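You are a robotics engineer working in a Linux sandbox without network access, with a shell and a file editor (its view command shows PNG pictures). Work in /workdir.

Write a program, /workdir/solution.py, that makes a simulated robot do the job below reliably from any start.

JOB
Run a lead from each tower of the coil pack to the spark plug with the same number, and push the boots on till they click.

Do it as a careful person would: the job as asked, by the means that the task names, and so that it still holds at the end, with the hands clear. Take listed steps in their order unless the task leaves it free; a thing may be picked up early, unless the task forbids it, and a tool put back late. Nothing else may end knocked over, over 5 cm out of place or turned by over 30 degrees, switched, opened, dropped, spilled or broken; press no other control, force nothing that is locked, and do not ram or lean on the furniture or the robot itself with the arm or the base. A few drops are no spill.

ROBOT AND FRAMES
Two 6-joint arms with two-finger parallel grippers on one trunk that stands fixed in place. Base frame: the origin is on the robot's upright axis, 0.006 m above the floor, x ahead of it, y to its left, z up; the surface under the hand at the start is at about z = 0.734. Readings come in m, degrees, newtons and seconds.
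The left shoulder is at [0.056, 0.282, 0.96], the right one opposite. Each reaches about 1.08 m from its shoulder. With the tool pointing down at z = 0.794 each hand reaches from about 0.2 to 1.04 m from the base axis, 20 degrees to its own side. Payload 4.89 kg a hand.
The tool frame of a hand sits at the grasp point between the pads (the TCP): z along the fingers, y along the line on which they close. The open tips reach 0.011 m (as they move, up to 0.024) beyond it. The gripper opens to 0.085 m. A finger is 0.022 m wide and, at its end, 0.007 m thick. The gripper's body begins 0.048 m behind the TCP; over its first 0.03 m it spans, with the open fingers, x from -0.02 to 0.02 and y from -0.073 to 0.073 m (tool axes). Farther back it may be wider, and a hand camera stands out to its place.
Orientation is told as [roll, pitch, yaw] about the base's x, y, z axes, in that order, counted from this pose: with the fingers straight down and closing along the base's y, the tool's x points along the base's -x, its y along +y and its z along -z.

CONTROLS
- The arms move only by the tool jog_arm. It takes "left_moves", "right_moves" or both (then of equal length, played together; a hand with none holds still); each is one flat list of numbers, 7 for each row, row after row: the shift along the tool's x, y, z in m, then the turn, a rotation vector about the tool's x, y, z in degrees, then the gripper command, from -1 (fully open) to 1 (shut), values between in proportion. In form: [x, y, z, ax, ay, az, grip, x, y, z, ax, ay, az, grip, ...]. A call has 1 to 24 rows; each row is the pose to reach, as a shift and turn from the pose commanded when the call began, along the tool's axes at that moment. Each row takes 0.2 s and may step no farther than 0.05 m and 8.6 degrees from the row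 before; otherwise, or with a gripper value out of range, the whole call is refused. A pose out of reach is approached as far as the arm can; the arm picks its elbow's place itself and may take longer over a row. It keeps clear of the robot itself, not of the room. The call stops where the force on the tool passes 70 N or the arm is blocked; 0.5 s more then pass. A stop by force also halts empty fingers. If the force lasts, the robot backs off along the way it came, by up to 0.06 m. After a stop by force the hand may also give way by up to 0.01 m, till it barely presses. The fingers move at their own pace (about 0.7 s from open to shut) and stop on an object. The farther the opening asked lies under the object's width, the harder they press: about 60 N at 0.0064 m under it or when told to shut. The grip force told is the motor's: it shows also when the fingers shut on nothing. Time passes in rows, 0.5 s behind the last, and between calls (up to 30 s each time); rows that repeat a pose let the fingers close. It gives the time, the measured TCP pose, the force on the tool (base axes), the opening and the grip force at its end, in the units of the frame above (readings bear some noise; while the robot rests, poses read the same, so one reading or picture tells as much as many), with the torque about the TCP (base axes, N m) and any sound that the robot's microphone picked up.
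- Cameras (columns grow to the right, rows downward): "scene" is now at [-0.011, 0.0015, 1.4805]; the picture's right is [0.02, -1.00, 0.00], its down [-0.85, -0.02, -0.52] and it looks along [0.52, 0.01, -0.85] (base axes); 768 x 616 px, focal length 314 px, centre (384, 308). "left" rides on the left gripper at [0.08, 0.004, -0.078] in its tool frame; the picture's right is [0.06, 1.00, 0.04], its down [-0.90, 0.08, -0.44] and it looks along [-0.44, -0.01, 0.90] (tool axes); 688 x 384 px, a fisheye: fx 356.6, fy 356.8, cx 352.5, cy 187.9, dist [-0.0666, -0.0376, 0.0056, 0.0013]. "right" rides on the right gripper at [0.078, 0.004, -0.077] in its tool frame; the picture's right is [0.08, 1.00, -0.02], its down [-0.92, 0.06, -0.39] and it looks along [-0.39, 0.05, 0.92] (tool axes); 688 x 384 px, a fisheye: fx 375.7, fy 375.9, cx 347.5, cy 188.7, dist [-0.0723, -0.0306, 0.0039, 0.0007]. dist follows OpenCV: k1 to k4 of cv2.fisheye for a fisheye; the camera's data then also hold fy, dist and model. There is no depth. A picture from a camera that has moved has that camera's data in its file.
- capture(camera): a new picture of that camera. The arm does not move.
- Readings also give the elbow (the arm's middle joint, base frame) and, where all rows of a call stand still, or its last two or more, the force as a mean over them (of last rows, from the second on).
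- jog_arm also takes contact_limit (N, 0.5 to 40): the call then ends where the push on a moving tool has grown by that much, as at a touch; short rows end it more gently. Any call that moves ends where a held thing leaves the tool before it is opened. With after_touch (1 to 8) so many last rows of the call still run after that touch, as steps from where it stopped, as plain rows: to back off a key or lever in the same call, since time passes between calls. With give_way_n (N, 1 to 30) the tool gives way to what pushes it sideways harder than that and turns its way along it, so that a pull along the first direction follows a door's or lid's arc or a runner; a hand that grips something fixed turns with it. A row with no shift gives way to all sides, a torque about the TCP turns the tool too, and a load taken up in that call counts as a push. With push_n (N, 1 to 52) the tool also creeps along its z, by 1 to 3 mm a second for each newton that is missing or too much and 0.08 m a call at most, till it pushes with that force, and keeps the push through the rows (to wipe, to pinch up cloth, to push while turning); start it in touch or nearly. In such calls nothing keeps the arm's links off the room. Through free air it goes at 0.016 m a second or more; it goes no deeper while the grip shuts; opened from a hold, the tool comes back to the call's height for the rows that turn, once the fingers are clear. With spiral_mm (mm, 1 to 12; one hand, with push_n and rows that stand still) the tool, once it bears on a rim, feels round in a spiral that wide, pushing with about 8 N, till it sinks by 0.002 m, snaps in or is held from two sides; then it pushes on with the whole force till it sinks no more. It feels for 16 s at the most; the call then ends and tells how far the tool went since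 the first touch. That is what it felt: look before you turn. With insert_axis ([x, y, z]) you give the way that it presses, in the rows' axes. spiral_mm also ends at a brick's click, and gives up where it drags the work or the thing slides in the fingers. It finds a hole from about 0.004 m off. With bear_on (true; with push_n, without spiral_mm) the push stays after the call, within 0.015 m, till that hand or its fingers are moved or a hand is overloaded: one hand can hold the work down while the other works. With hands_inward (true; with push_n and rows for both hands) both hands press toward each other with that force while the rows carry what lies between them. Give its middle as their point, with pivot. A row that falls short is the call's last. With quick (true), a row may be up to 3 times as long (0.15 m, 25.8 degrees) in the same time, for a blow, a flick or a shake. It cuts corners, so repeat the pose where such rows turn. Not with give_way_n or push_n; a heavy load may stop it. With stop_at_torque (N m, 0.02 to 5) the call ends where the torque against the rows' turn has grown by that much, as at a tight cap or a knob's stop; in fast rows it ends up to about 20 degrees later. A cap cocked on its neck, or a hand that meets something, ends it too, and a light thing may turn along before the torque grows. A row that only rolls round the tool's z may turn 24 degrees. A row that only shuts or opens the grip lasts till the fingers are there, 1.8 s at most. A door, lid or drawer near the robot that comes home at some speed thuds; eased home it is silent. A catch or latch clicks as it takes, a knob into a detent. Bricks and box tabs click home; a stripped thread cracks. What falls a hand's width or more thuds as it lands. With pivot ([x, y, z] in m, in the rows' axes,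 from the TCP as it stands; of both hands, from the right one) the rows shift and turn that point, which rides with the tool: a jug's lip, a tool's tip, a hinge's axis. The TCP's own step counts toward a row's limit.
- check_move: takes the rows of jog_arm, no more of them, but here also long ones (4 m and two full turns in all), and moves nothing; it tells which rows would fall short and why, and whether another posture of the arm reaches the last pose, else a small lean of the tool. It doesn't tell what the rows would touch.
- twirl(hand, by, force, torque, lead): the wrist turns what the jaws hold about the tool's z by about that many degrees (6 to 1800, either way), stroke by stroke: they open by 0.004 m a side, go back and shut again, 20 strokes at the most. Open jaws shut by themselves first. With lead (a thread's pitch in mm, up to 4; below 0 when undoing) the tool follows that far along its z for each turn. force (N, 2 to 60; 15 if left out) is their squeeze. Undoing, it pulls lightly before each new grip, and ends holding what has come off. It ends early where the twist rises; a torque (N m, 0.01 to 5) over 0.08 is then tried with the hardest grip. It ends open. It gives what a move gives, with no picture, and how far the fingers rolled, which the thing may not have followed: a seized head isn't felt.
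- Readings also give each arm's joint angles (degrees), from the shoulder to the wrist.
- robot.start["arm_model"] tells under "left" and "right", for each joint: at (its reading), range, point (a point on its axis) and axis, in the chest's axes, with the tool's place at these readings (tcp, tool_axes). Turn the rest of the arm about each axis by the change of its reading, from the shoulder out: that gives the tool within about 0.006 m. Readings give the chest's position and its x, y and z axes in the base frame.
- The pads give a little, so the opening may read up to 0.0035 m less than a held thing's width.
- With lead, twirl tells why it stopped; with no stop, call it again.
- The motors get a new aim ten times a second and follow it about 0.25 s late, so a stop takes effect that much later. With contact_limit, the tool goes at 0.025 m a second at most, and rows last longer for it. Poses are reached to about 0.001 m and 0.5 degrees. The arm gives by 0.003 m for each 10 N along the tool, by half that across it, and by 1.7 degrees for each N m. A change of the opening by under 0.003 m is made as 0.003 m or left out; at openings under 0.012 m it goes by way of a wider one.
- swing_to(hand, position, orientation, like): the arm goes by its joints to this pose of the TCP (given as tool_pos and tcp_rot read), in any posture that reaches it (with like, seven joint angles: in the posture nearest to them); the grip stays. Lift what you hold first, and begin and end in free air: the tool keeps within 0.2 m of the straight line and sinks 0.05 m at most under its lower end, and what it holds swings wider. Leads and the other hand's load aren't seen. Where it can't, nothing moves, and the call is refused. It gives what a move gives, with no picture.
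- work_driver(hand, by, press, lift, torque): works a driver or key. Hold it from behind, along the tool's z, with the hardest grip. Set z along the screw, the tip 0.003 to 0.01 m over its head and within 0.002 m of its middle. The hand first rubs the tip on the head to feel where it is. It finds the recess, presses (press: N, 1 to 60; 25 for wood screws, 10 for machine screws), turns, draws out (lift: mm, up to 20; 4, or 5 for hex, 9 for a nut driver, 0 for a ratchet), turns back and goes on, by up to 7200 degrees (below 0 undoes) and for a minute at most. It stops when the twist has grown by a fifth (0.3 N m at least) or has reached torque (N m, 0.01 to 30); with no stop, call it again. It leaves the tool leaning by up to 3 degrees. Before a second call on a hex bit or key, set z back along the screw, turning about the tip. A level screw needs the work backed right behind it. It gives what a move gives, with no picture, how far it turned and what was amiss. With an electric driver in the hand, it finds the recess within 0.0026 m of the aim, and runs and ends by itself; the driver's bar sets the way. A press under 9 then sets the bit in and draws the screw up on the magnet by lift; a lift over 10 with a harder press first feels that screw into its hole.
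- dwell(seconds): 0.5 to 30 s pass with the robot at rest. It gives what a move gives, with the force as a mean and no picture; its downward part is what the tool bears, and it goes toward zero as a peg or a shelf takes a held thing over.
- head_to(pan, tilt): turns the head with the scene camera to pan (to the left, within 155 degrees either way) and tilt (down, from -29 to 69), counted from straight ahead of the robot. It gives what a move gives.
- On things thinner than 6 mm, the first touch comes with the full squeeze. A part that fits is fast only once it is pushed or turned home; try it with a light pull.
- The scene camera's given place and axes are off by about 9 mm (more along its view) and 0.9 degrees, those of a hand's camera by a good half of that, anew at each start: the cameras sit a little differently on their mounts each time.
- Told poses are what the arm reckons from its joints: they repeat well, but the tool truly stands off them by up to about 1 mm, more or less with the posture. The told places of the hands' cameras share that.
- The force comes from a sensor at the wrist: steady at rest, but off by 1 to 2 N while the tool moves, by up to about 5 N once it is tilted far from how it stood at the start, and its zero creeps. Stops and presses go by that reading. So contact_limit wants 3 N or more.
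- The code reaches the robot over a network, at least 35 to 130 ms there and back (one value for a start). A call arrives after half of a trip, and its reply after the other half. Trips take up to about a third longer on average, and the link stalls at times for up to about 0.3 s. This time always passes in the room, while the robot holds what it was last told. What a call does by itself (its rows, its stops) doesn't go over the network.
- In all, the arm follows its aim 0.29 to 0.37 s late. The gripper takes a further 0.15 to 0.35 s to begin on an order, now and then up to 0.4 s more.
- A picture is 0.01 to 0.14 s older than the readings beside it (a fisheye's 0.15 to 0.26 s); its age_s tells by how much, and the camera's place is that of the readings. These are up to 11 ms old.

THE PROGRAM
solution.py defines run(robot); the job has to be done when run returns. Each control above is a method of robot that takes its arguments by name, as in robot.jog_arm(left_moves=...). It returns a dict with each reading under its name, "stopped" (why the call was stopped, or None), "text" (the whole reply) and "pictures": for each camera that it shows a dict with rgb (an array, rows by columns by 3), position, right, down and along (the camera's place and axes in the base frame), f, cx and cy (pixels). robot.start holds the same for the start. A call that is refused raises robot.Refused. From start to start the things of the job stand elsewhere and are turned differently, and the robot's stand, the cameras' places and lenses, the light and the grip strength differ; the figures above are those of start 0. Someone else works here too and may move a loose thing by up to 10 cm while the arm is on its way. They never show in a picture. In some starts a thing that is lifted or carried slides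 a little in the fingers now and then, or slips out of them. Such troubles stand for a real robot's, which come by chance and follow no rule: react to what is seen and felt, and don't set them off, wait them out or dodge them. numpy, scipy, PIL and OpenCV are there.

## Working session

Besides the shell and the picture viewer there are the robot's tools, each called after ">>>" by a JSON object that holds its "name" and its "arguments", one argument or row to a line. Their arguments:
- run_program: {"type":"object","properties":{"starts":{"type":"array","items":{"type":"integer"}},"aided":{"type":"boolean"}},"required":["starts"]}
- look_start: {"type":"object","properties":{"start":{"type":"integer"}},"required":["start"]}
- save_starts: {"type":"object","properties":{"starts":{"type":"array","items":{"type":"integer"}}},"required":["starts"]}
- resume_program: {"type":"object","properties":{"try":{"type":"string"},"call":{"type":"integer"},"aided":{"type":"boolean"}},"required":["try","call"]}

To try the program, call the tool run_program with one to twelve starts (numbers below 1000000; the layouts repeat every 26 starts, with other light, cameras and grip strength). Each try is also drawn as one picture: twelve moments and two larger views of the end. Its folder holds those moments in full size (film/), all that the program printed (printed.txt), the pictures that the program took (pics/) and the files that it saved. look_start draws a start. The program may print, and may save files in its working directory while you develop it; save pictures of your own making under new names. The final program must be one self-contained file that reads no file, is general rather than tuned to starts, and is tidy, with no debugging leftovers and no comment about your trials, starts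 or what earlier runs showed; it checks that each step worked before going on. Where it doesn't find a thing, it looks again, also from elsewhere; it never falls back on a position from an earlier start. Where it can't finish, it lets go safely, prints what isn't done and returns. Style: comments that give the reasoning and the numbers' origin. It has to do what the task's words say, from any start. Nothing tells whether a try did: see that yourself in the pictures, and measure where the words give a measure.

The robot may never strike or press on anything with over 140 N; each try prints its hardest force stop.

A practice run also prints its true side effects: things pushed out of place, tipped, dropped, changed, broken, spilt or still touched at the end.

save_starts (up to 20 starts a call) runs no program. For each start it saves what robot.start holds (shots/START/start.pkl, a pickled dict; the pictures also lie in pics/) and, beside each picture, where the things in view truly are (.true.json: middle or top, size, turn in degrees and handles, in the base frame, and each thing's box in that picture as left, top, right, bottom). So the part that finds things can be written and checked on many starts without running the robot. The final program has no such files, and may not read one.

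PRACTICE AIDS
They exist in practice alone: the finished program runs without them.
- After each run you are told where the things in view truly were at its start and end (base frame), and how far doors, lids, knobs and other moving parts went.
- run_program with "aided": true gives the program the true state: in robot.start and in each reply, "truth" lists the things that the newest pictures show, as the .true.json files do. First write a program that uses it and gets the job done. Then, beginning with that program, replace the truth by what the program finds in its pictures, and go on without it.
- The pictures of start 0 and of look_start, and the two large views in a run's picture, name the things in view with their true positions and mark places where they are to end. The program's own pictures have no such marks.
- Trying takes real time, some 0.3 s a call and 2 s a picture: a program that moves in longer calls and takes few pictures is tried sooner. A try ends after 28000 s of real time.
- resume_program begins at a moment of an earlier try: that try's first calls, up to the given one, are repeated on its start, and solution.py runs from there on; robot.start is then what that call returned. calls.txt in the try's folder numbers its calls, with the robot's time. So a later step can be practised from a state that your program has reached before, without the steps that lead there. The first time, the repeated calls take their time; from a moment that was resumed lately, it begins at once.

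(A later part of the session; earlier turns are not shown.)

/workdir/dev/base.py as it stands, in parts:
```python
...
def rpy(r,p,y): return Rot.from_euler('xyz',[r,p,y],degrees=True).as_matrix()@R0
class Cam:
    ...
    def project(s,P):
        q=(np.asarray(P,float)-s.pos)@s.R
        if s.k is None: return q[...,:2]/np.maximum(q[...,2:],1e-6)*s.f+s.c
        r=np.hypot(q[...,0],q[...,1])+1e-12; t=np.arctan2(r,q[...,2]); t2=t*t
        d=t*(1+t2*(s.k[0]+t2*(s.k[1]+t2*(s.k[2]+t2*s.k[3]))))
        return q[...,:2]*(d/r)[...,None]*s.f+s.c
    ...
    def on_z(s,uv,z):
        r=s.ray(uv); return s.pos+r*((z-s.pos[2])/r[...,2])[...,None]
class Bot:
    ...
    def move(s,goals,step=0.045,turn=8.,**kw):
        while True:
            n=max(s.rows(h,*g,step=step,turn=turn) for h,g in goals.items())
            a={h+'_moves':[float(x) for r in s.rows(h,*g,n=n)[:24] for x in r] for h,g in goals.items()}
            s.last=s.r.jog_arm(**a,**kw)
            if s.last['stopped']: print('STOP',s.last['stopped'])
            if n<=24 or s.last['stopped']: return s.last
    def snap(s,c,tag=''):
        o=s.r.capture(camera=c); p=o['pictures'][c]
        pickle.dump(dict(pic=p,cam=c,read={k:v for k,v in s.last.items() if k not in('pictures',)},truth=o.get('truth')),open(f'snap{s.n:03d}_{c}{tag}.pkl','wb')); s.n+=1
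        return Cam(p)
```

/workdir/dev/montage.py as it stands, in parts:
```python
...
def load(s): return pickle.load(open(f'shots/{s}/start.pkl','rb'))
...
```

>>> {"name": "run_program", "arguments": {
  "starts": [0],
  "aided": true
}}

```text
start 0: the program ran to its end; ended at 41 s after 32 calls; force stops 0; side effects: none; picture: runs/003_start0/film.png
truly, at the start (base frame, m): plug lead middle [0.221, -0.089, 0.737]; lead boot middle [0.242, 0.167, 0.744], turned 88.0 degrees; lead boot middle [0.277, -0.346, 0.743], turned 16.0 degrees; plug lead middle [0.392, -0.038, 0.739]; lead boot middle [0.352, 0.224, 0.743], turned 14.0 degrees; lead boot middle [0.41, -0.303, 0.743], turned 1.0 degrees; plug lead middle [0.328, 0.088, 0.739]; lead boot middle [0.277, 0.343, 0.743], turned -159.0 degrees; lead boot middle [0.299, -0.172, 0.743], turned -18.0 degrees; plug lead middle [0.452, 0.086, 0.739]; lead boot middle [0.429, 0.265, 0.743], turned -13.0 degrees; lead boot middle [0.514, -0.085, 0.743], turned 17.0 degrees; lead chart middle [0.755, -0.308, 0.86], turned -85.0 degrees
truly, at the end (base frame, m): plug lead middle [0.221, -0.089, 0.737]; lead boot middle [0.242, 0.167, 0.744], turned 88.0 degrees; plug lead middle [0.392, -0.038, 0.739]; lead boot middle [0.352, 0.224, 0.743], turned 14.0 degrees; lead boot middle [0.41, -0.303, 0.743], turned 1.0 degrees; plug lead middle [0.328, 0.088, 0.739]; lead boot middle [0.277, 0.343, 0.743], turned -159.0 degrees; lead boot middle [0.299, -0.172, 0.743], turned -18.0 degrees; plug lead middle [0.452, 0.086, 0.739]; lead boot middle [0.429, 0.265, 0.743], turned -13.0 degrees; lead boot middle [0.514, -0.085, 0.743], turned 17.0 degrees; lead chart middle [0.755, -0.308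, 0.86], turned -85.0 degrees
dth', 'left_grasp_force', 'left_joint angles', 'left_elbow', 'right_tool_pos', 'right_tcp_rot', 'right_ft_force', 'right_moment', 'right_grip_width', 'right_grasp_force', 'right_joint angles', 'right_elbow', "left joints allow a turn about the tool's z of", 'chest position', 'chest axes', 'head pan, tilt', 'truth', 'pictures'])
right (0.45, -0.23, 1.0) (0, 0, 0) [0.4502, -0.2299, 0.9999] [0.0, 0.0, 0.0] [8.0, -7.2, 0.0, 118.1, 110.9, 90.0, 8.0] [] 3.8 3.0
right (0.43, -0.23, 0.86) (0, -15, 0) [0.4297, -0.23, 0.8606] [0.2, -15.0, 0.0] [9.8, 0.9, 0.0, 142.9, 158.6, 92.3, 9.5] [] 5.4 4.6
left (0.43, 0.15, 0.86) (0, -15, 0) [0.4296, 0.1507, 0.8605] [0.2, -15.1, -0.1] [22.3, 6.9, 0.0, 135.7, 156.6, 95.9, 21.5] [] 7.1 6.5
left (0.43, 0.02, 0.86) (0, -15, 0) [0.4307, 0.0194, 0.8599] [0.0, -14.9, 0.1] [37.1, 17.6, 0.0, 120.7, 150.2, 99.0, 36.2] [] 8.5 8.1
left (0.4, 0.25, 0.9) (0, 0, 0) [0.3996, 0.25, 0.8994] [-0.5, -0.2, -0.2] [5.5, -7.6, 0.0, 135.4, 128.1, 89.5, 5.3] [] 10.6 10.6
left (0.46, 0.28, 0.8) (0, -45, -85) [0.4597, 0.2809, 0.7998] [-0.1, -44.7, -84.6] [-24.9, 16.5, 0.0, 141.7, 139.8, 48.5, -116.5] [] 13.8 12.5
right (0.4, -0.35, 0.9) (0, 0, 0) [0.3996, -0.3494, 0.9005] [0.0, -0.2, 0.2] [-11.0, -13.2, 0.0, 139.4, 126.4, 89.9, -11.2] [] 15.2 14.4
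right (0.46, -0.38, 0.8) (0, -45, 85) [0.46, -0.3812, 0.7994] [0.1, -45.1, 84.6] [-38.2, 16.2, 0.0, 136.9, 124.5, 53.6, -132.5] [] 18.4 16.4
right (0.4, -0.35, 0.9) (0, 0, 0) [0.3997, -0.3496, 0.9009] [-0.3, -0.1, 0.1] [-10.8, -13.1, 0.0, 139.3, 126.3, 90.3, -10.9] [] 21.7 19.7
right (0.42, -0.23, 0.8) (0, -45, 0) [0.4195, -0.2302, 0.7998] [0.2, -44.7, -0.3] [15.1, 42.3, 0.0, 156.5, 242.5, 100.6, 11.1] [] 23.6 20.9
left (0.4, 0.25, 0.9) (0, 0, 0) [0.3998, 0.2499, 0.9005] [0.0, 0.1, -0.2] [6.0, -7.4, 0.0, 134.9, 127.4, 90.0, 5.7] [] 26.9 24.1
left (0.42, 0.12, 0.8) (0, -45, 0) [0.4198, 0.1202, 0.8004] [0.1, -44.7, -0.3] [35.4, 36.5, 0.0, 143.9, 219.4, 114.0, 26.6] [] 28.9 25.2
left (0.36, 0.26, 0.9) (0, 0, 90) [0.3591, 0.2601, 0.8988] [-0.4, 0.1, 90.1] [4.8, -14.5, 0.0, 140.7, 126.5, 90.0, 94.9] [] 32.3 28.3
left (0.352, 0.224, 0.8) (0, 0, 104) [0.3521, 0.2243, 0.8007] [0.1, 0.0, 104.1] [11.4, 4.3, 0.0, 146.1, 150.2, 90.0, 115.5] [] 33.7 30.3
left (0.36, 0.26, 0.9) (0, 0, 0) [0.3601, 0.2601, 0.8997] [-0.1, 0.2, 0.0] [4.8, -14.2, 0.0, 140.1, 125.7, 89.9, 4.7] [] 37.3 33.3
left (0.39, 0.36, 0.775) (0, -45, -90) [0.3908, 0.3595, 0.7751] [0.2, -45.2, -90.1] [-41.2, 14.8, 0.0, 145.9, 127.2, 57.7, -141.3] [] 40.7 35.6
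```

```bash
cd /workdir; ls runs/003_start0 runs/003_start0/*/ | head -80; head -c 2200 runs/003_start0/printed.txt; head -5 runs/003_start0/calls.txt | cut -c1-300
cat > dev/mont.py <<'E'
import sys,glob,cv2,numpy as np,os
def mont(files,out,cols=2,w=688,h=384):
    ims=[]
    for f in files:
        im=cv2.imread(f) if isinstance(f,str) else f
        s=min(w/im.shape[1],h/im.shape[0]); im=cv2.resize(im,None,fx=s,fy=s,interpolation=cv2.INTER_CUBIC if s>1 else cv2.INTER_AREA)
        c=np.zeros((h,w,3),np.uint8); c[:im.shape[0],:im.shape[1]]=im[:h,:w]
        if isinstance(f,str): cv2.putText(c,os.path.basename(f)[:-4],(4,16),0,0.5,(0,255,255),1)
        ims.append(c)
    while len(ims)%cols: ims.append(ims[0]*0)
    cv2.imwrite(out,np.vstack([np.hstack(ims[i:i+cols]) for i in range(0,len(ims),cols)]),[1,92])
if __name__=='__main__':
    d=sys.argv[1]; fs=sorted(glob.glob(d+'/pics/*.png'))
    if len(sys.argv)>2: fs=[f for f in fs if int(os.path.basename(f).split('_')[0]) in map(int,sys.argv[2:])]
    mont(fs,'view/a.jpg')
E
```

```text
runs/003_start0:
calls.txt
film
film.png
pics
printed.txt
snap000_left.pkl
snap001_right.pkl
snap002_right.pkl
snap003_left.pkl
snap004_left.pkl
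snap005_scene.pkl
snap006_left.pkl
snap007_right.pkl
snap008_scene.pkl
snap009_right.pkl
snap010_left.pkl
snap011_left.pkl
snap012_left.pkl
snap013_left.pkl
snap014_scene.pkl
solution.py

runs/003_start0/film/:
00_0s.png
01_5s.png
02_9s.png
03_9s.png
04_14s.png
05_19s.png
06_24s.png
07_29s.png
08_37s.png
09_37s.png
10_41s.png
11_41s.png

runs/003_start0/pics/:
000_left.json
000_left.png
000_right.json
000_right.png
000_scene.json
000_scene.png
002_left.json
002_left.png
004_right.json
004_right.png
007_right.json
007_right.png
009_left.json
009_left.png
011_left.json
011_left.png
012_scene.json
012_scene.png
016_left.json
016_left.png
019_right.json
019_right.png
020_scene.json
020_scene.png
024_right.json
024_right.png
028_left.json
028_left.png
030_left.json
030_left.png
032_left.json
032_left.png
036_left.json
036_left.png
037_scene.json
037_scene.png
left (0.45, 0.1, 1.0) (0, 0, 0) [0.4503, 0.0999, 0.9997] [0.1, -0.1, 0.0] [24.0, 2.9, 0.0, 108.4, 111.4, 90.2, 24.0] [] 2.2 1.4
time_s: 2.2
left_tool_pos: [0.4503, 0.0999, 0.9997]
left_tcp_rot: [0.1, -0.1, 0.0]
left_ft_force: [0.2, 0.4, 0.4]
left_moment: [-0.06, 0.03, 0.02]
left_grip_width: 0.0852
left_grasp_force: 0.2
left_joint angles: [24.0, 2.9, 0.0, 108.4, 111.4, 90.2, 24.0]
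left_elbow: [0.077, 0.405, 1.3837]
right_tool_pos: [0.5449, -0.2857, 1.1254]
right_tcp_rot: [0.0, 0.0, 0.0]
right_ft_force: [0.2, -0.1, -0.1]
right_moment: [0.01, 0.04, 0.0]
right_grip_width: 0.0852
right_grasp_force: 0.0
right_joint angles: [0.0, -0.9, 0.0, 93.4, 92.5, 90.0, 0.0]
right_elbow: [0.0529, -0.4131, 1.3848]
left joints allow a turn about the tool's z of: [200.0, -150.0]
chest position: [-0.0, 0.0, 0.9599]
chest axes: [[1.0, 0.0, 0.0], [0.0, 1.0, 0.0], [0.0, 0.0, 1.0]]
head pan, tilt: [1.2, 58.5]
dict_keys(['stopped', 'text', 'time_s', 'left_tool_pos', 'left_tcp_rot', 'left_ft_force', 'left_moment', 'left_grip_width', 'left_grasp_force', 'left_joint angles', 'left_elbow', 'right_tool_pos', 'right_tcp_rot', 'right_ft_force', 'right_moment', 'right_grip_width', 'right_grasp_force', 'right_joint angles', 'right_elbow', "left joints allow a turn about the tool's z of", 'chest position', 'chest axes', 'head pan, tilt', 'truth', 'pictures'])
right (0.45, -0.23, 1.0) (0, 0, 0) [0.4502, -0.2299, 0.9999] [0.0, 0.0, 0.0] [8.0, -7.2, 0.0, 118.1, 110.9, 90.0, 8.0] [] 3.8 3.0
right (0.43, -0.23, 0.86) (0, -15, 0) [0.4297, -0.23, 0.8606] [0.2, -15.0, 0.0] [9.8, 0.9, 0.0, 142.9, 158.6, 92.3, 9.5] [] 5.4 4.6
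left (0.43, 0.15, 0.86) (0, -15, 0) [0.4296, 0.1507, 0.8605] [0.2, -15.1, -0.1] [22.3, 6.9, 0.0, 135.7, 156.6, 95.9, 21.5] [] 7.1 6.5
left (0.43, 0.02, 0.86) (0, -15, 0) [0.4307, 0.0194, 0.8599] [0.0, -14.9, 0.1] [37.1, 17.6, 0.0, 120.7, 150.2, 99.0, 36.2] [] 8.5 8.1
left (0.4, 0.25, 0.9) (0, 0, 0) [0.3996, 0.25, 0.8994] [-0.5, -0.2, -0.2] [5.5, -7.6, 0.0, 135.4, 128.1, 89.5, 5.3] [] 10.6 10.6
left (0.46, 0.28, 0.8) (0, -45, -85) [0.4597, 0.2809, 0.7998] [-0.1, -44.7, -84.6] [-24.9, 16.5, 0.0, 141.7, 139.8, 48.5, -116.5] [] 13.8 12.5
right (0.4, -0.35, 0.9) (0, 0, 0) [0.3996, -0.3494, 0.1 2.2 s jog_arm
2 2.2 s capture
3 3.8 s jog_arm
4 3.9 s capture
5 5.4 s jog_arm
```

```bash
cd /workdir; python3 dev/mont.py runs/003_start0 2 4 7 9 16 19 24 28; cp view/a.jpg view/b.jpg;  python3 dev/mont.py runs/003_start0 30 32 36 20
```

```text
(no output)
```

View /workdir/view/b.jpg

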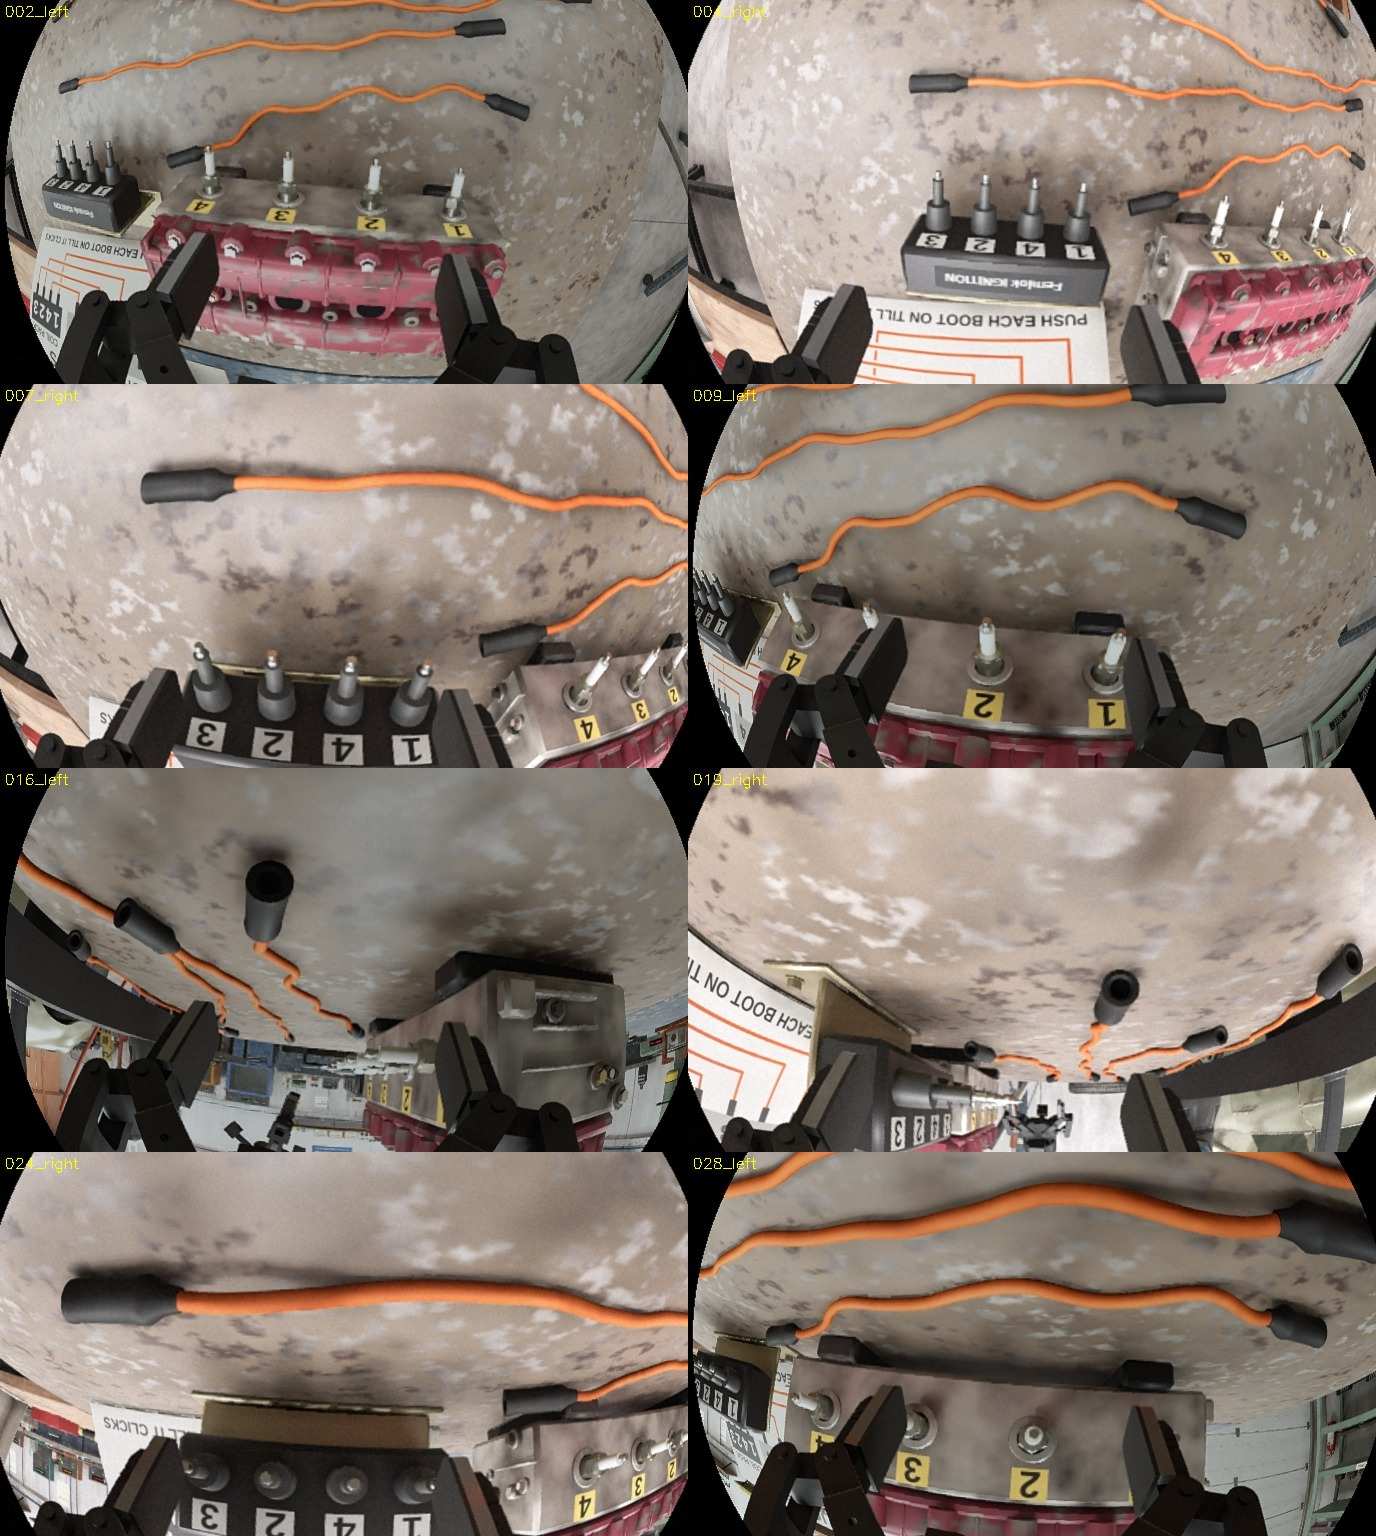

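View /workdir/view/a.jpg

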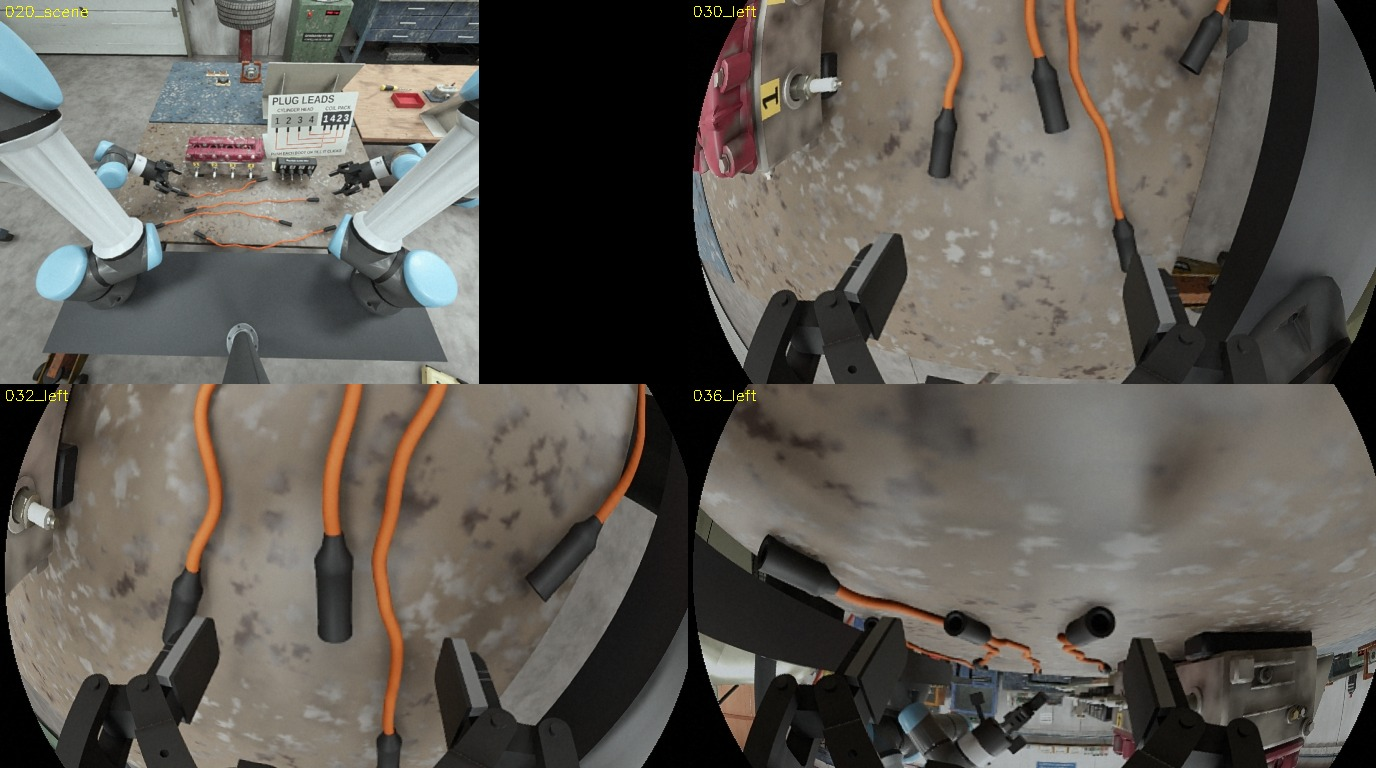

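```bash
cd /workdir; python3 - <<'E'
import cv2,numpy as np
d='runs/003_start0/pics/'
def crop(f,x,y,w,h,s,g=1):
    im=cv2.imread(d+f)[y:y+h,x:x+w]; im=(255*(im/255.)**g).astype(np.uint8)
    return cv2.resize(im,None,fx=s,fy=s,interpolation=cv2.INTER_CUBIC)
a=crop('016_left.png',220,80,100,110,5,.5); b=crop('016_left.png',320,240,180,110,5,.7)
c=crop('007_right.png',170,245,280,130,5); e=crop('009_left.png',250,220,280,130,5,.8)
cv2.imwrite('view/a.jpg',np.vstack([np.hstack([a,b]),c,e]))
E
```

```text
(no output)
```

View /workdir/view/a.jpg

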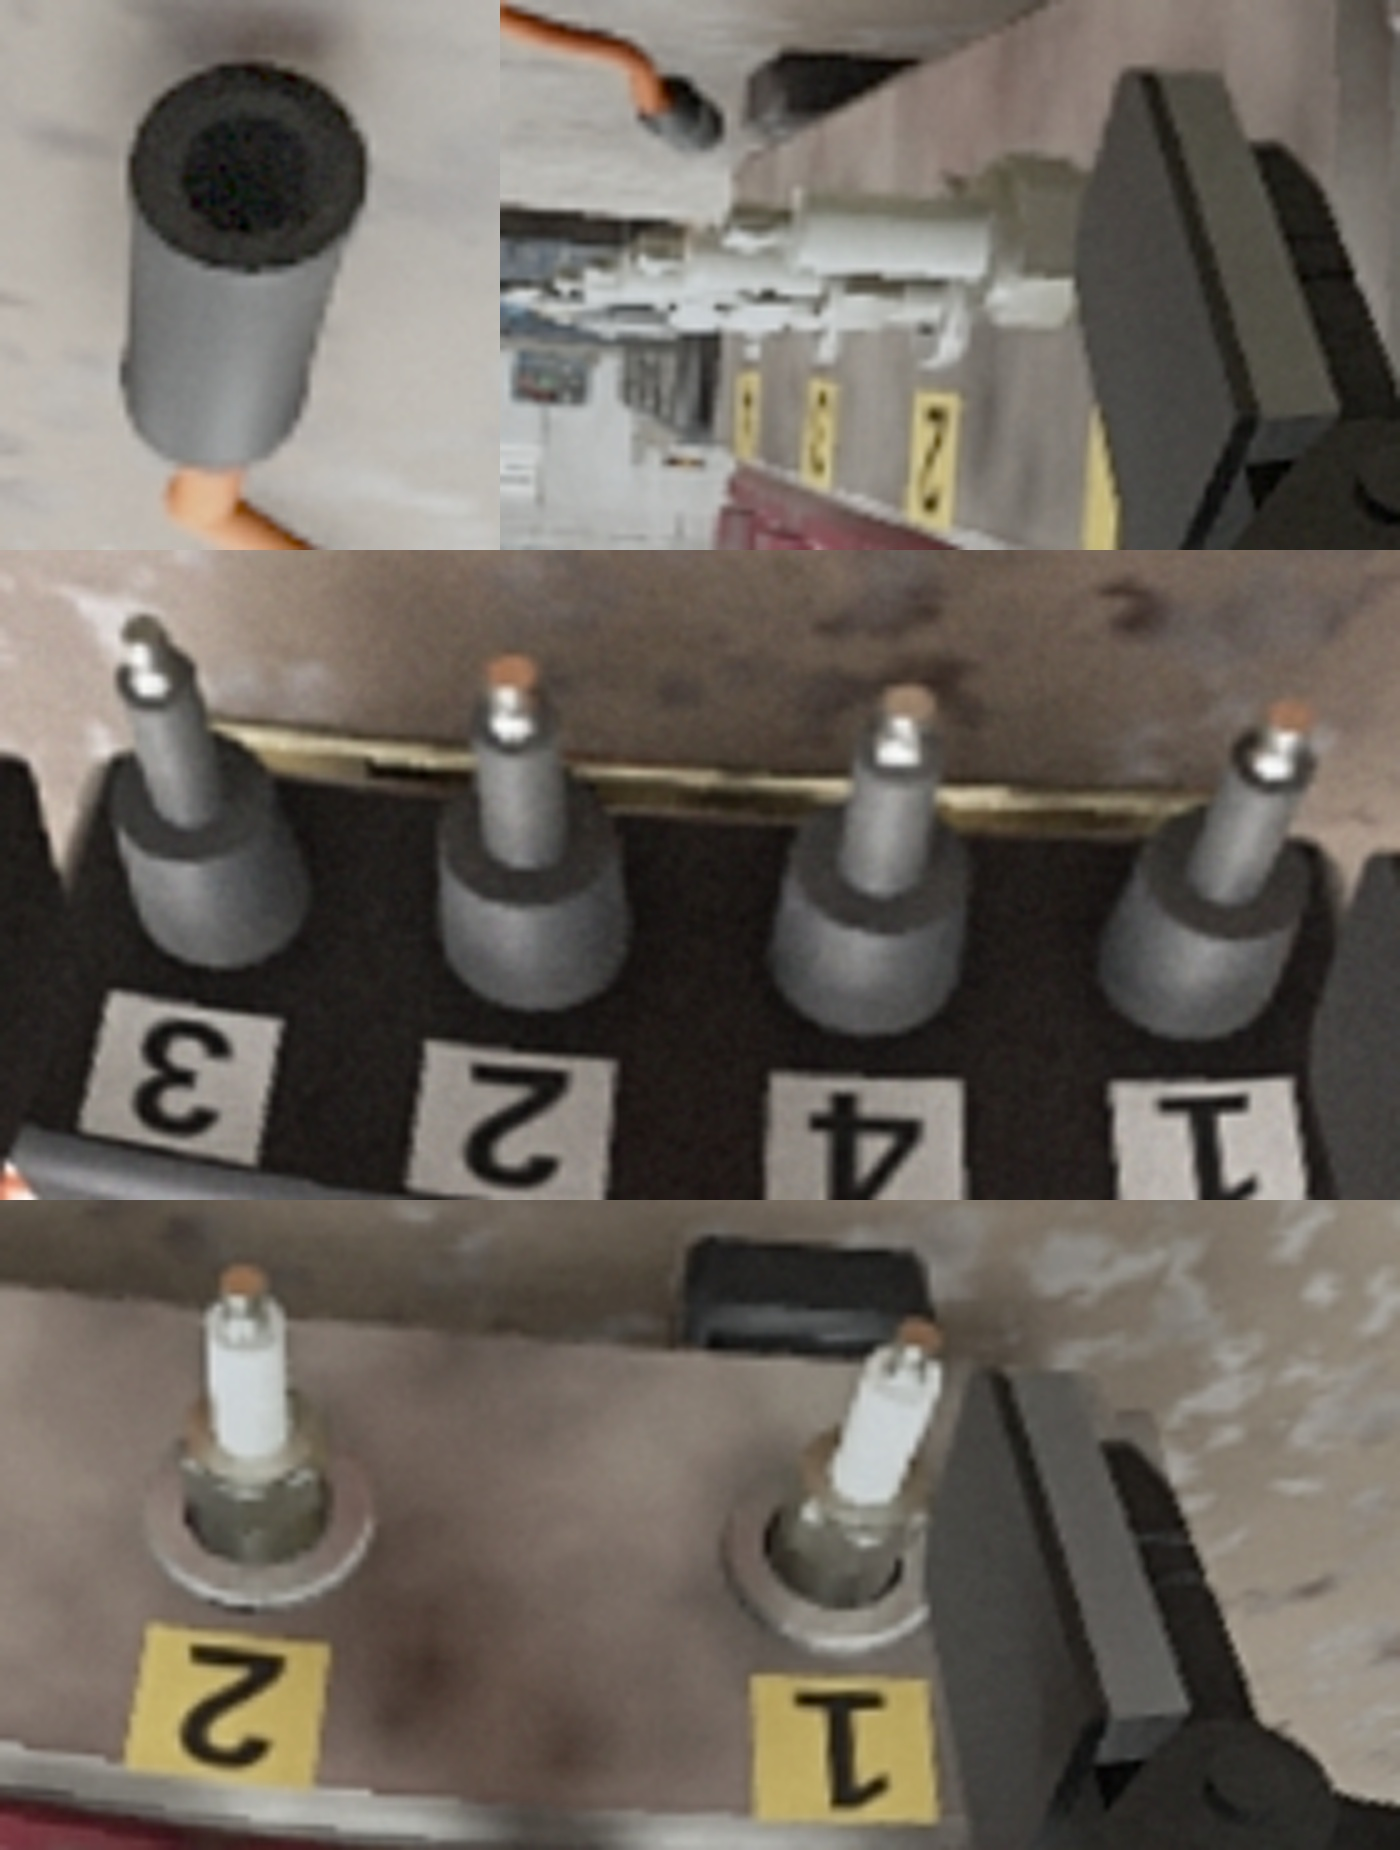

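```bash
cd /workdir; cat > dev/e2.py <<'E'
def run(robot):
    b=Bot(robot); t=time.time()
    def go(**g):
        o=b.move({h:(np.array(p),rpy(*r)) for h,(p,r) in g.items()}); 
        a=[o[h+'_tool_pos']+o[h+'_tcp_rot'] for h in g]
        o=b.last=robot.dwell(seconds=0.5); c=[o[h+'_tool_pos']+o[h+'_tcp_rot'] for h in g]
        o=b.last=robot.dwell(seconds=0.5); d=[o[h+'_tool_pos']+o[h+'_tcp_rot'] for h in g]
        print(a[0],c[0],d[0])
        for h in g: b.snap(h)
    def both(x,y,z,r,p,yaw):
        go(left=((x,y-0.03,z),(r,p,yaw)),right=((x,-y-0.03,z),(-r,p,-yaw)))
    b.snap('scene')
    both(.36,.20,.96,0,20,0)
    both(.36,.30,.90,0,20,90)
    both(.36,.30,.90,0,-15,90)
    both(.36,.22,.86,0,-15,0)
    both(.36,.22,.88,0,0,-60)
    both(.36,.22,.84,0,25,0)
    both(.44,.17,.87,0,-20,0)
    go(left=((.44,.02,.87),(0,-20,0)),right=((.44,-.28,.87),(0,-20,10)))
    go(left=((.49,.08,.93),(0,-5,0)),right=((.49,-.23,.88),(0,-5,0)))
    go(left=((.40,.08,.87),(0,-30,0)),right=((.42,-.23,.83),(0,-40,0)))
E
cat dev/base.py dev/e2.py > solution.py
```

```text
(no output)
```

>>> {"name": "run_program", "arguments": {
  "starts": [0],
  "aided": true
}}

```text
start 0: the program ran to its end; ended at 46 s after 51 calls; force stops 0; side effects: none; picture: runs/004_start0/film.png
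truly, at the start (base frame, m): plug lead middle [0.221, -0.089, 0.737]; lead boot middle [0.242, 0.167, 0.744], turned 88.0 degrees; lead boot middle [0.277, -0.346, 0.743], turned 16.0 degrees; plug lead middle [0.392, -0.038, 0.739]; lead boot middle [0.352, 0.224, 0.743], turned 14.0 degrees; lead boot middle [0.41, -0.303, 0.743], turned 1.0 degrees; plug lead middle [0.328, 0.088, 0.739]; lead boot middle [0.277, 0.343, 0.743], turned -159.0 degrees; lead boot middle [0.299, -0.172, 0.743], turned -18.0 degrees; plug lead middle [0.452, 0.086, 0.739]; lead boot middle [0.429, 0.265, 0.743], turned -13.0 degrees; lead boot middle [0.514, -0.085, 0.743], turned 17.0 degrees; lead chart middle [0.755, -0.308, 0.86], turned -85.0 degrees
truly, at the end (base frame, m): plug lead middle [0.221, -0.089, 0.737]; lead boot middle [0.242, 0.167, 0.744], turned 88.0 degrees; plug lead middle [0.392, -0.038, 0.739]; lead boot middle [0.352, 0.224, 0.743], turned 14.0 degrees; lead boot middle [0.41, -0.303, 0.743], turned 1.0 degrees; plug lead middle [0.328, 0.088, 0.739]; lead boot middle [0.277, 0.343, 0.743], turned -159.0 degrees; lead boot middle [0.299, -0.172, 0.743], turned -18.0 degrees; plug lead middle [0.452, 0.086, 0.739]; lead boot middle [0.429, 0.265, 0.743], turned -13.0 degrees; lead boot middle [0.514, -0.085, 0.743], turned 17.0 degrees; lead chart middle [0.755, -0.308, 0.86], turned -85.0 degrees
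[0.3598, 0.1697, 0.9601, 0.1, 19.7, 0.0] [0.3601, 0.1699, 0.9602, 0.0, 19.8, 0.0] [0.3601, 0.1698, 0.9602, 0.0, 19.8, 0.0]
[0.36, 0.2701, 0.9, 0.4, 20.2, 90.0] [0.3598, 0.27, 0.8999, 0.4, 20.1, 89.9] [0.3598, 0.27, 0.8999, 0.4, 20.1, 89.9]
[0.3599, 0.2705, 0.9002, -0.2, -15.1, 90.3] [0.3597, 0.2704, 0.9001, -0.1, -15.1, 90.3] [0.3597, 0.2704, 0.9001, -0.1, -15.1, 90.3]
[0.3602, 0.1899, 0.8596, 0.0, -15.2, -0.1] [0.3602, 0.1901, 0.8597, -0.2, -15.2, -0.1] [0.3602, 0.1901, 0.8597, -0.2, -15.2, -0.1]
[0.3606, 0.1898, 0.8801, 0.2, 0.2, -59.9] [0.3607, 0.1897, 0.8802, 0.2, 0.3, -59.9] [0.3607, 0.1897, 0.8802, 0.2, 0.3, -59.9]
[0.3595, 0.1898, 0.8398, -0.3, 25.2, -0.3] [0.3594, 0.1899, 0.8397, -0.3, 25.2, -0.4] [0.3594, 0.1899, 0.8397, -0.3, 25.2, -0.4]
[0.4401, 0.1403, 0.8697, 0.2, -20.0, 0.0] [0.4401, 0.1402, 0.8696, 0.1, -20.0, 0.0] [0.4401, 0.1401, 0.8696, 0.1, -20.0, 0.0]
[0.4403, 0.0197, 0.8704, 0.2, -20.0, 0.0] [0.4404, 0.02, 0.8704, 0.1, -20.0, 0.0] [0.4404, 0.02, 0.8704, 0.1, -20.0, 0.0]
[0.4892, 0.081, 0.9303, -0.3, -5.2, 0.0] [0.4892, 0.0805, 0.9304, -0.2, -5.3, 0.0] [0.4892, 0.0806, 0.9304, -0.2, -5.3, 0.0]
[0.4003, 0.0799, 0.8701, 0.3, -29.7, 0.1] [0.4004, 0.0799, 0.8702, 0.3, -29.6, 0.1] [0.4004, 0.0799, 0.8702, 0.3, -29.6, 0.1]
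```

```bash
cd /workdir; cat > dev/cal0.py <<'E'
import sys,glob; sys.path.insert(0,'dev')
from base import *
from scipy.optimize import least_squares
import copy
def loadrun(d):
    out=[]
    for f in sorted(glob.glob(d+'/snap*.pkl')):
        s=pickle.load(open(f,'rb')); c=Cam(s['pic']); c.name=s['cam']; c.read=s['read']; c.truth=s.get('truth'); out.append(c)
    return out
def fixed(c,e):
    d=copy.copy(c); d.pos=c.pos+c.R@e[:3]; d.R=c.R@Rot.from_rotvec(e[3:6]).as_matrix()
    if len(e)>6: d.f=c.f*(1+e[6]); d.c=c.c+e[7:9]*400
    return d
def sample(c,P,img=None):
    uv=c.project(P).astype(np.float32); return cv2.remap(c.rgb if img is None else img,uv[...,0],uv[...,1],cv2.INTER_LINEAR)
def calibrate(cams,z,x0=0.24,x1=0.55,intr=False,pp=False):
    names=['left','right','scene']; N=9 if intr else 6; E=np.zeros((3,N)); PP=np.zeros((len(cams),6))
    for res,half,search in((.002,12,14),(.001,14,4),(.001,12,2)):
        X,Y=np.meshgrid(np.arange(x0,x1,res),np.arange(-.55,.5,res),indexing='ij'); P=np.stack([X,Y,X*0+z],-1)
        O=[];V=[];C=[fixed(fixed(c,E[names.index(c.name)]),PP[i]) for i,c in enumerate(cams)]
        for c in C:
            im=sample(c,P).astype(np.float32); g=im.mean(2); d=P-c.pos; dist=np.linalg.norm(d,axis=2)
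            ok=(-d[...,2]/dist>0.5)&(g>8)&(d@c.R[:,2]/dist>0.6)
            ok&=(g>0.5*np.median(g[ok]))&(im[...,0]<1.5*im[...,1])
            g=np.log(g+10); g=cv2.GaussianBlur(g,(0,0),0.8)-cv2.GaussianBlur(g,(0,0),6)
            O.append(g); V.append(cv2.erode(ok.astype(np.uint8),np.ones((2*half+7,2*half+7)),borderValue=0)>0)
        M=[];m=half+search
        grid=np.zeros(X.shape,bool); grid[m:-m:int(1.5*half),m:-m:int(1.5*half)]=True
        for i in range(len(C)):
            for j in range(i):
                A=[];B=[]
                for r,q in np.argwhere(V[i]&V[j]&grid):
                    s=cv2.matchTemplate(O[j][r-m:r+m+1,q-m:q+m+1],O[i][r-half:r+half+1,q-half:q+half+1],cv2.TM_CCOEFF_NORMED)
                    a,b=np.unravel_index(s.argmax(),s.shape)
                    if s[a,b]<0.7 or not(0<a<2*search and 0<b<2*search): continue
                    da=.5*(s[a-1,b]-s[a+1,b])/(s[a-1,b]-2*s[a,b]+s[a+1,b]); db=.5*(s[a,b-1]-s[a,b+1])/(s[a,b-1]-2*s[a,b]+s[a,b+1])
                    A.append(P[r,q]);B.append(P[r,q]+res*np.array([a+da-search,b+db-search,0]))
                if len(A)>2: M.append((i,j,C[i].project(np.array(A)),C[j].project(np.array(B))))
        def resid(p,raw=False):
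            E=p[:3*N].reshape(3,N); Q=p[3*N+1:].reshape(-1,6) if pp else PP
            C=[fixed(fixed(c,E[names.index(c.name)]),Q[i]) for i,c in enumerate(cams)]
            r=[(C[i].on_z(a,p[3*N])-C[j].on_z(b,p[3*N]))[:,:2] for i,j,a,b in M]
            if raw: return r
            return np.concatenate([np.concatenate(r).ravel()/0.0004,E.ravel()/0.01]+([(Q/np.array([.0003]*3+[.001]*3)).ravel()*3] if pp else []))
        s=least_squares(resid,np.r_[E.ravel(),z,PP.ravel() if pp else []],loss='soft_l1',x_scale=0.01,max_nfev=15)
        E=s.x[:3*N].reshape(3,N); z=s.x[3*N]
        if pp: PP=s.x[3*N+1:].reshape(-1,6)
        r=resid(s.x,True); print(res,sum(len(x) for x in r),'med mm',np.median(np.linalg.norm(np.concatenate(r),axis=1))*1e3,'z',z); print(np.round(E*1e3,1))
    if pp: print(np.round(PP*1e3,1))
    return [fixed(fixed(c,E[names.index(c.name)]),PP[i]) for i,c in enumerate(cams)],z
if __name__=='__main__':
    cams=loadrun('runs/004_start0'); t=time.time()
    C,z=calibrate(cams,0.742); print(time.time()-t); pickle.dump((C,z),open('view/cal0.pkl','wb'))
    calibrate(cams,0.742,intr=True); print(time.time()-t)
    calibrate(cams,0.742,pp=True); print(time.time()-t)
E
python3 dev/cal0.py
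```

```text
0.002 574 med mm 0.36147003374073017 z 0.7336739150152336
[[  5.3   3.1 -12.3  -0.5  10.4   1.4]
 [  0.8  -5.3   0.4   6.1  -0.6   3.9]
 [ -3.3   1.3 -10.3   4.2  -3.4   6.2]]
0.001 7147 med mm 0.2949269671204774 z 0.7338800580967361
[[  5.1   3.7 -12.6   1.3  10.7   0.7]
 [  1.1  -5.    0.3   6.9  -1.4   3.8]
 [ -3.    0.7 -10.3   3.6  -3.5   6.1]]
0.001 10298 med mm 0.30882259440204923 z 0.7339097345361543
[[  5.1   3.7 -12.6   1.4  10.8   0.7]
 [  1.1  -5.    0.3   6.8  -1.5   3.8]
 [ -3.    0.5 -10.3   3.4  -3.5   6.1]]
12.767201662063599
0.002 574 med mm 0.3577520521548999 z 0.733698424013504
[[  5.3   3.1 -11.9  -0.    8.    1.3  -1.   -1.9  -0.4]
 [  0.8  -5.3   0.2   4.1   0.6   3.9   0.6   1.    1.8]
 [ -3.6   0.9  -5.9   1.3  -3.6   6.3  -5.   -0.6   2. ]]
0.001 7160 med mm 0.2795636726830793 z 0.733882805197839
[[  5.    3.6 -12.4   1.2  11.9   0.7  -0.4   0.6   0. ]
 [  0.8  -5.   -0.    5.9   0.9   3.9   0.9   1.3   0.8]
 [ -5.5   0.4  -6.    1.2  -4.2   6.1  -5.1  -2.9   1.6]]
0.001 10330 med mm 0.29314968363621713 z 0.7339073440369851
[[  4.9   3.7 -12.4   1.5  12.2   0.7  -0.5   0.8  -0.1]
 [  0.8  -5.   -0.    5.7   0.8   3.9   0.8   1.3   0.9]
 [ -5.6   0.3  -6.2   0.9  -4.2   6.1  -4.8  -3.    1.8]]
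28.39857840538025
0.002 574 med mm 0.3354792533014027 z 0.7333556672784648
[[  5.8   2.9 -11.5   0.4   5.8   0.4]
 [  0.9  -5.9   1.    4.   -0.6   2.5]
 [ -3.3  -0.6  -4.7   1.2  -1.1   2.9]]
0.001 7150 med mm 0.17733396645668975 z 0.7341416985136007
[[  4.8   4.  -12.5   2.5  10.6   0.8]
 [  1.   -4.7  -0.1   7.5  -1.8   3.6]
 [ -4.5  -0.1 -10.4   2.8  -1.8   4.5]]
0.001 10293 med mm 0.18246918933877754 z 0.7343272205084433
[[  4.8   4.  -12.7   2.4  10.7   0.8]
 [  1.   -4.7  -0.3   7.6  -1.7   3.6]
 [ -4.5  -0.1 -10.4   2.8  -1.5   6. ]]
[[-0.  -0.  -0.   0.  -0.   0. ]
 [ 0.1  0.3  0.1  0.3 -0.6  0.3]
 [ 0.3  0.2 -0.   0.9 -0.6  0.4]
 [ 0.1 -0.  -0.   1.7  0.6  0.1]
 [ 0.   0.  -0.  -0.1  0.3  0.4]
 [-0.1  0.  -0.   0.4  1.9  0. ]
 [-0.1 -0.1 -0.1 -2.1  0.8  0.1]
 [-0.1  0.   0.2 -0.2 -0.  -0.2]
 [-0.1 -0.   0.1 -0.7  0.1 -0.2]
 [-0.   0.   0.1 -0.8  0.6  0. ]
 [ 0.1  0.1 -0.1  1.   0.3 -0.3]
 [ 0.   0.  -0.   0.2 -0.3  0.2]
 [ 0.  -0.3 -0.2  1.2 -0.5  0.3]
 [-0.  -0.1  0.  -0.3 -0.1  0.2]
 [ 0.  -0.   0.1 -0.  -0.2 -0. ]
 [ 0.  -0.  -0.  -0.1 -0.1 -0.3]
 [-0.1 -0.1  0.1 -0.  -0.4 -0. ]
 [ 0.3 -0.3 -0.3 -0.  -0.3 -0.2]
 [-0.1  0.   0.   0.1  0.  -0.1]
 [-0.2 -0.  -0.  -0.2  0.1 -0.3]
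 [ 0.   0.1  0.1 -0.4  0.1 -0.4]]
135.7012073993683
```

```bash
cd /workdir; cat > dev/geo.py <<'E'
from cal0 import *
C,z=pickle.load(open('view/cal0.pkl','rb'))
from scipy.optimize import minimize
def plane(o,yaw,w,h,res):
    v=np.array([-np.sin(yaw),np.cos(yaw),0]); A,B=np.meshgrid(np.arange(-w,w,res),np.arange(-h,h,res))
    return o-A[...,None]*v-B[...,None]*np.array([0,0,1.])
def ncc(a,b): a=a-a.mean();b=b-b.mean(); return (a*b).sum()/np.sqrt((a*a).sum()*(b*b).sum())
ims=[]
for idx,o,w in (([1,17,19],[.53,.08,.818],.15),([14,16,18,20],[.53,-.23,.818],.075)):
    def cost(p):
        P=plane(np.array([p[0],o[1],o[2]]),p[1],w,.011,.0005)
        I=[sample(C[i],P).astype(np.float32) for i in idx]
        I=[np.clip(a[...,1]-a[...,2]-15,0,50) if w>.1 else a.mean(2) for a in I]
        return -np.mean([ncc(I[i],I[j]) for i in range(len(I)) for j in range(i)])
    best=min(((cost((x,a)),x,a) for x in np.arange(.50,.56,.003) for a in np.arange(-.06,.06,.02)))
    s=minimize(cost,best[1:],method='Nelder-Mead',options=dict(initial_simplex=np.array(best[1:])+[[0,0],[.002,0],[0,.01]],xatol=1e-5)); print(s.x,np.degrees(s.x[1]),s.fun)
    P=plane(np.array([s.x[0],o[1],.81]),s.x[1],.15,.025,.0002)
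    ims+=[sample(C[i],P) for i in idx[-3:]]
cv2.imwrite('view/a.jpg',np.vstack(ims)[...,::-1])
E
PYTHONPATH=dev python3 dev/geo.py
```

```text
Traceback (most recent call last):
  File "/workdir/dev/geo.py", line 1, in <module>
    from cal0 import *
  File "/workdir/dev/cal0.py", line 2, in <module>
    from base import *
  File "/workdir/dev/base.py", line 1, in <module>
    import numpy as np, cv2, pickle, time
ModuleNotFoundError: No module named 'cv2'
```

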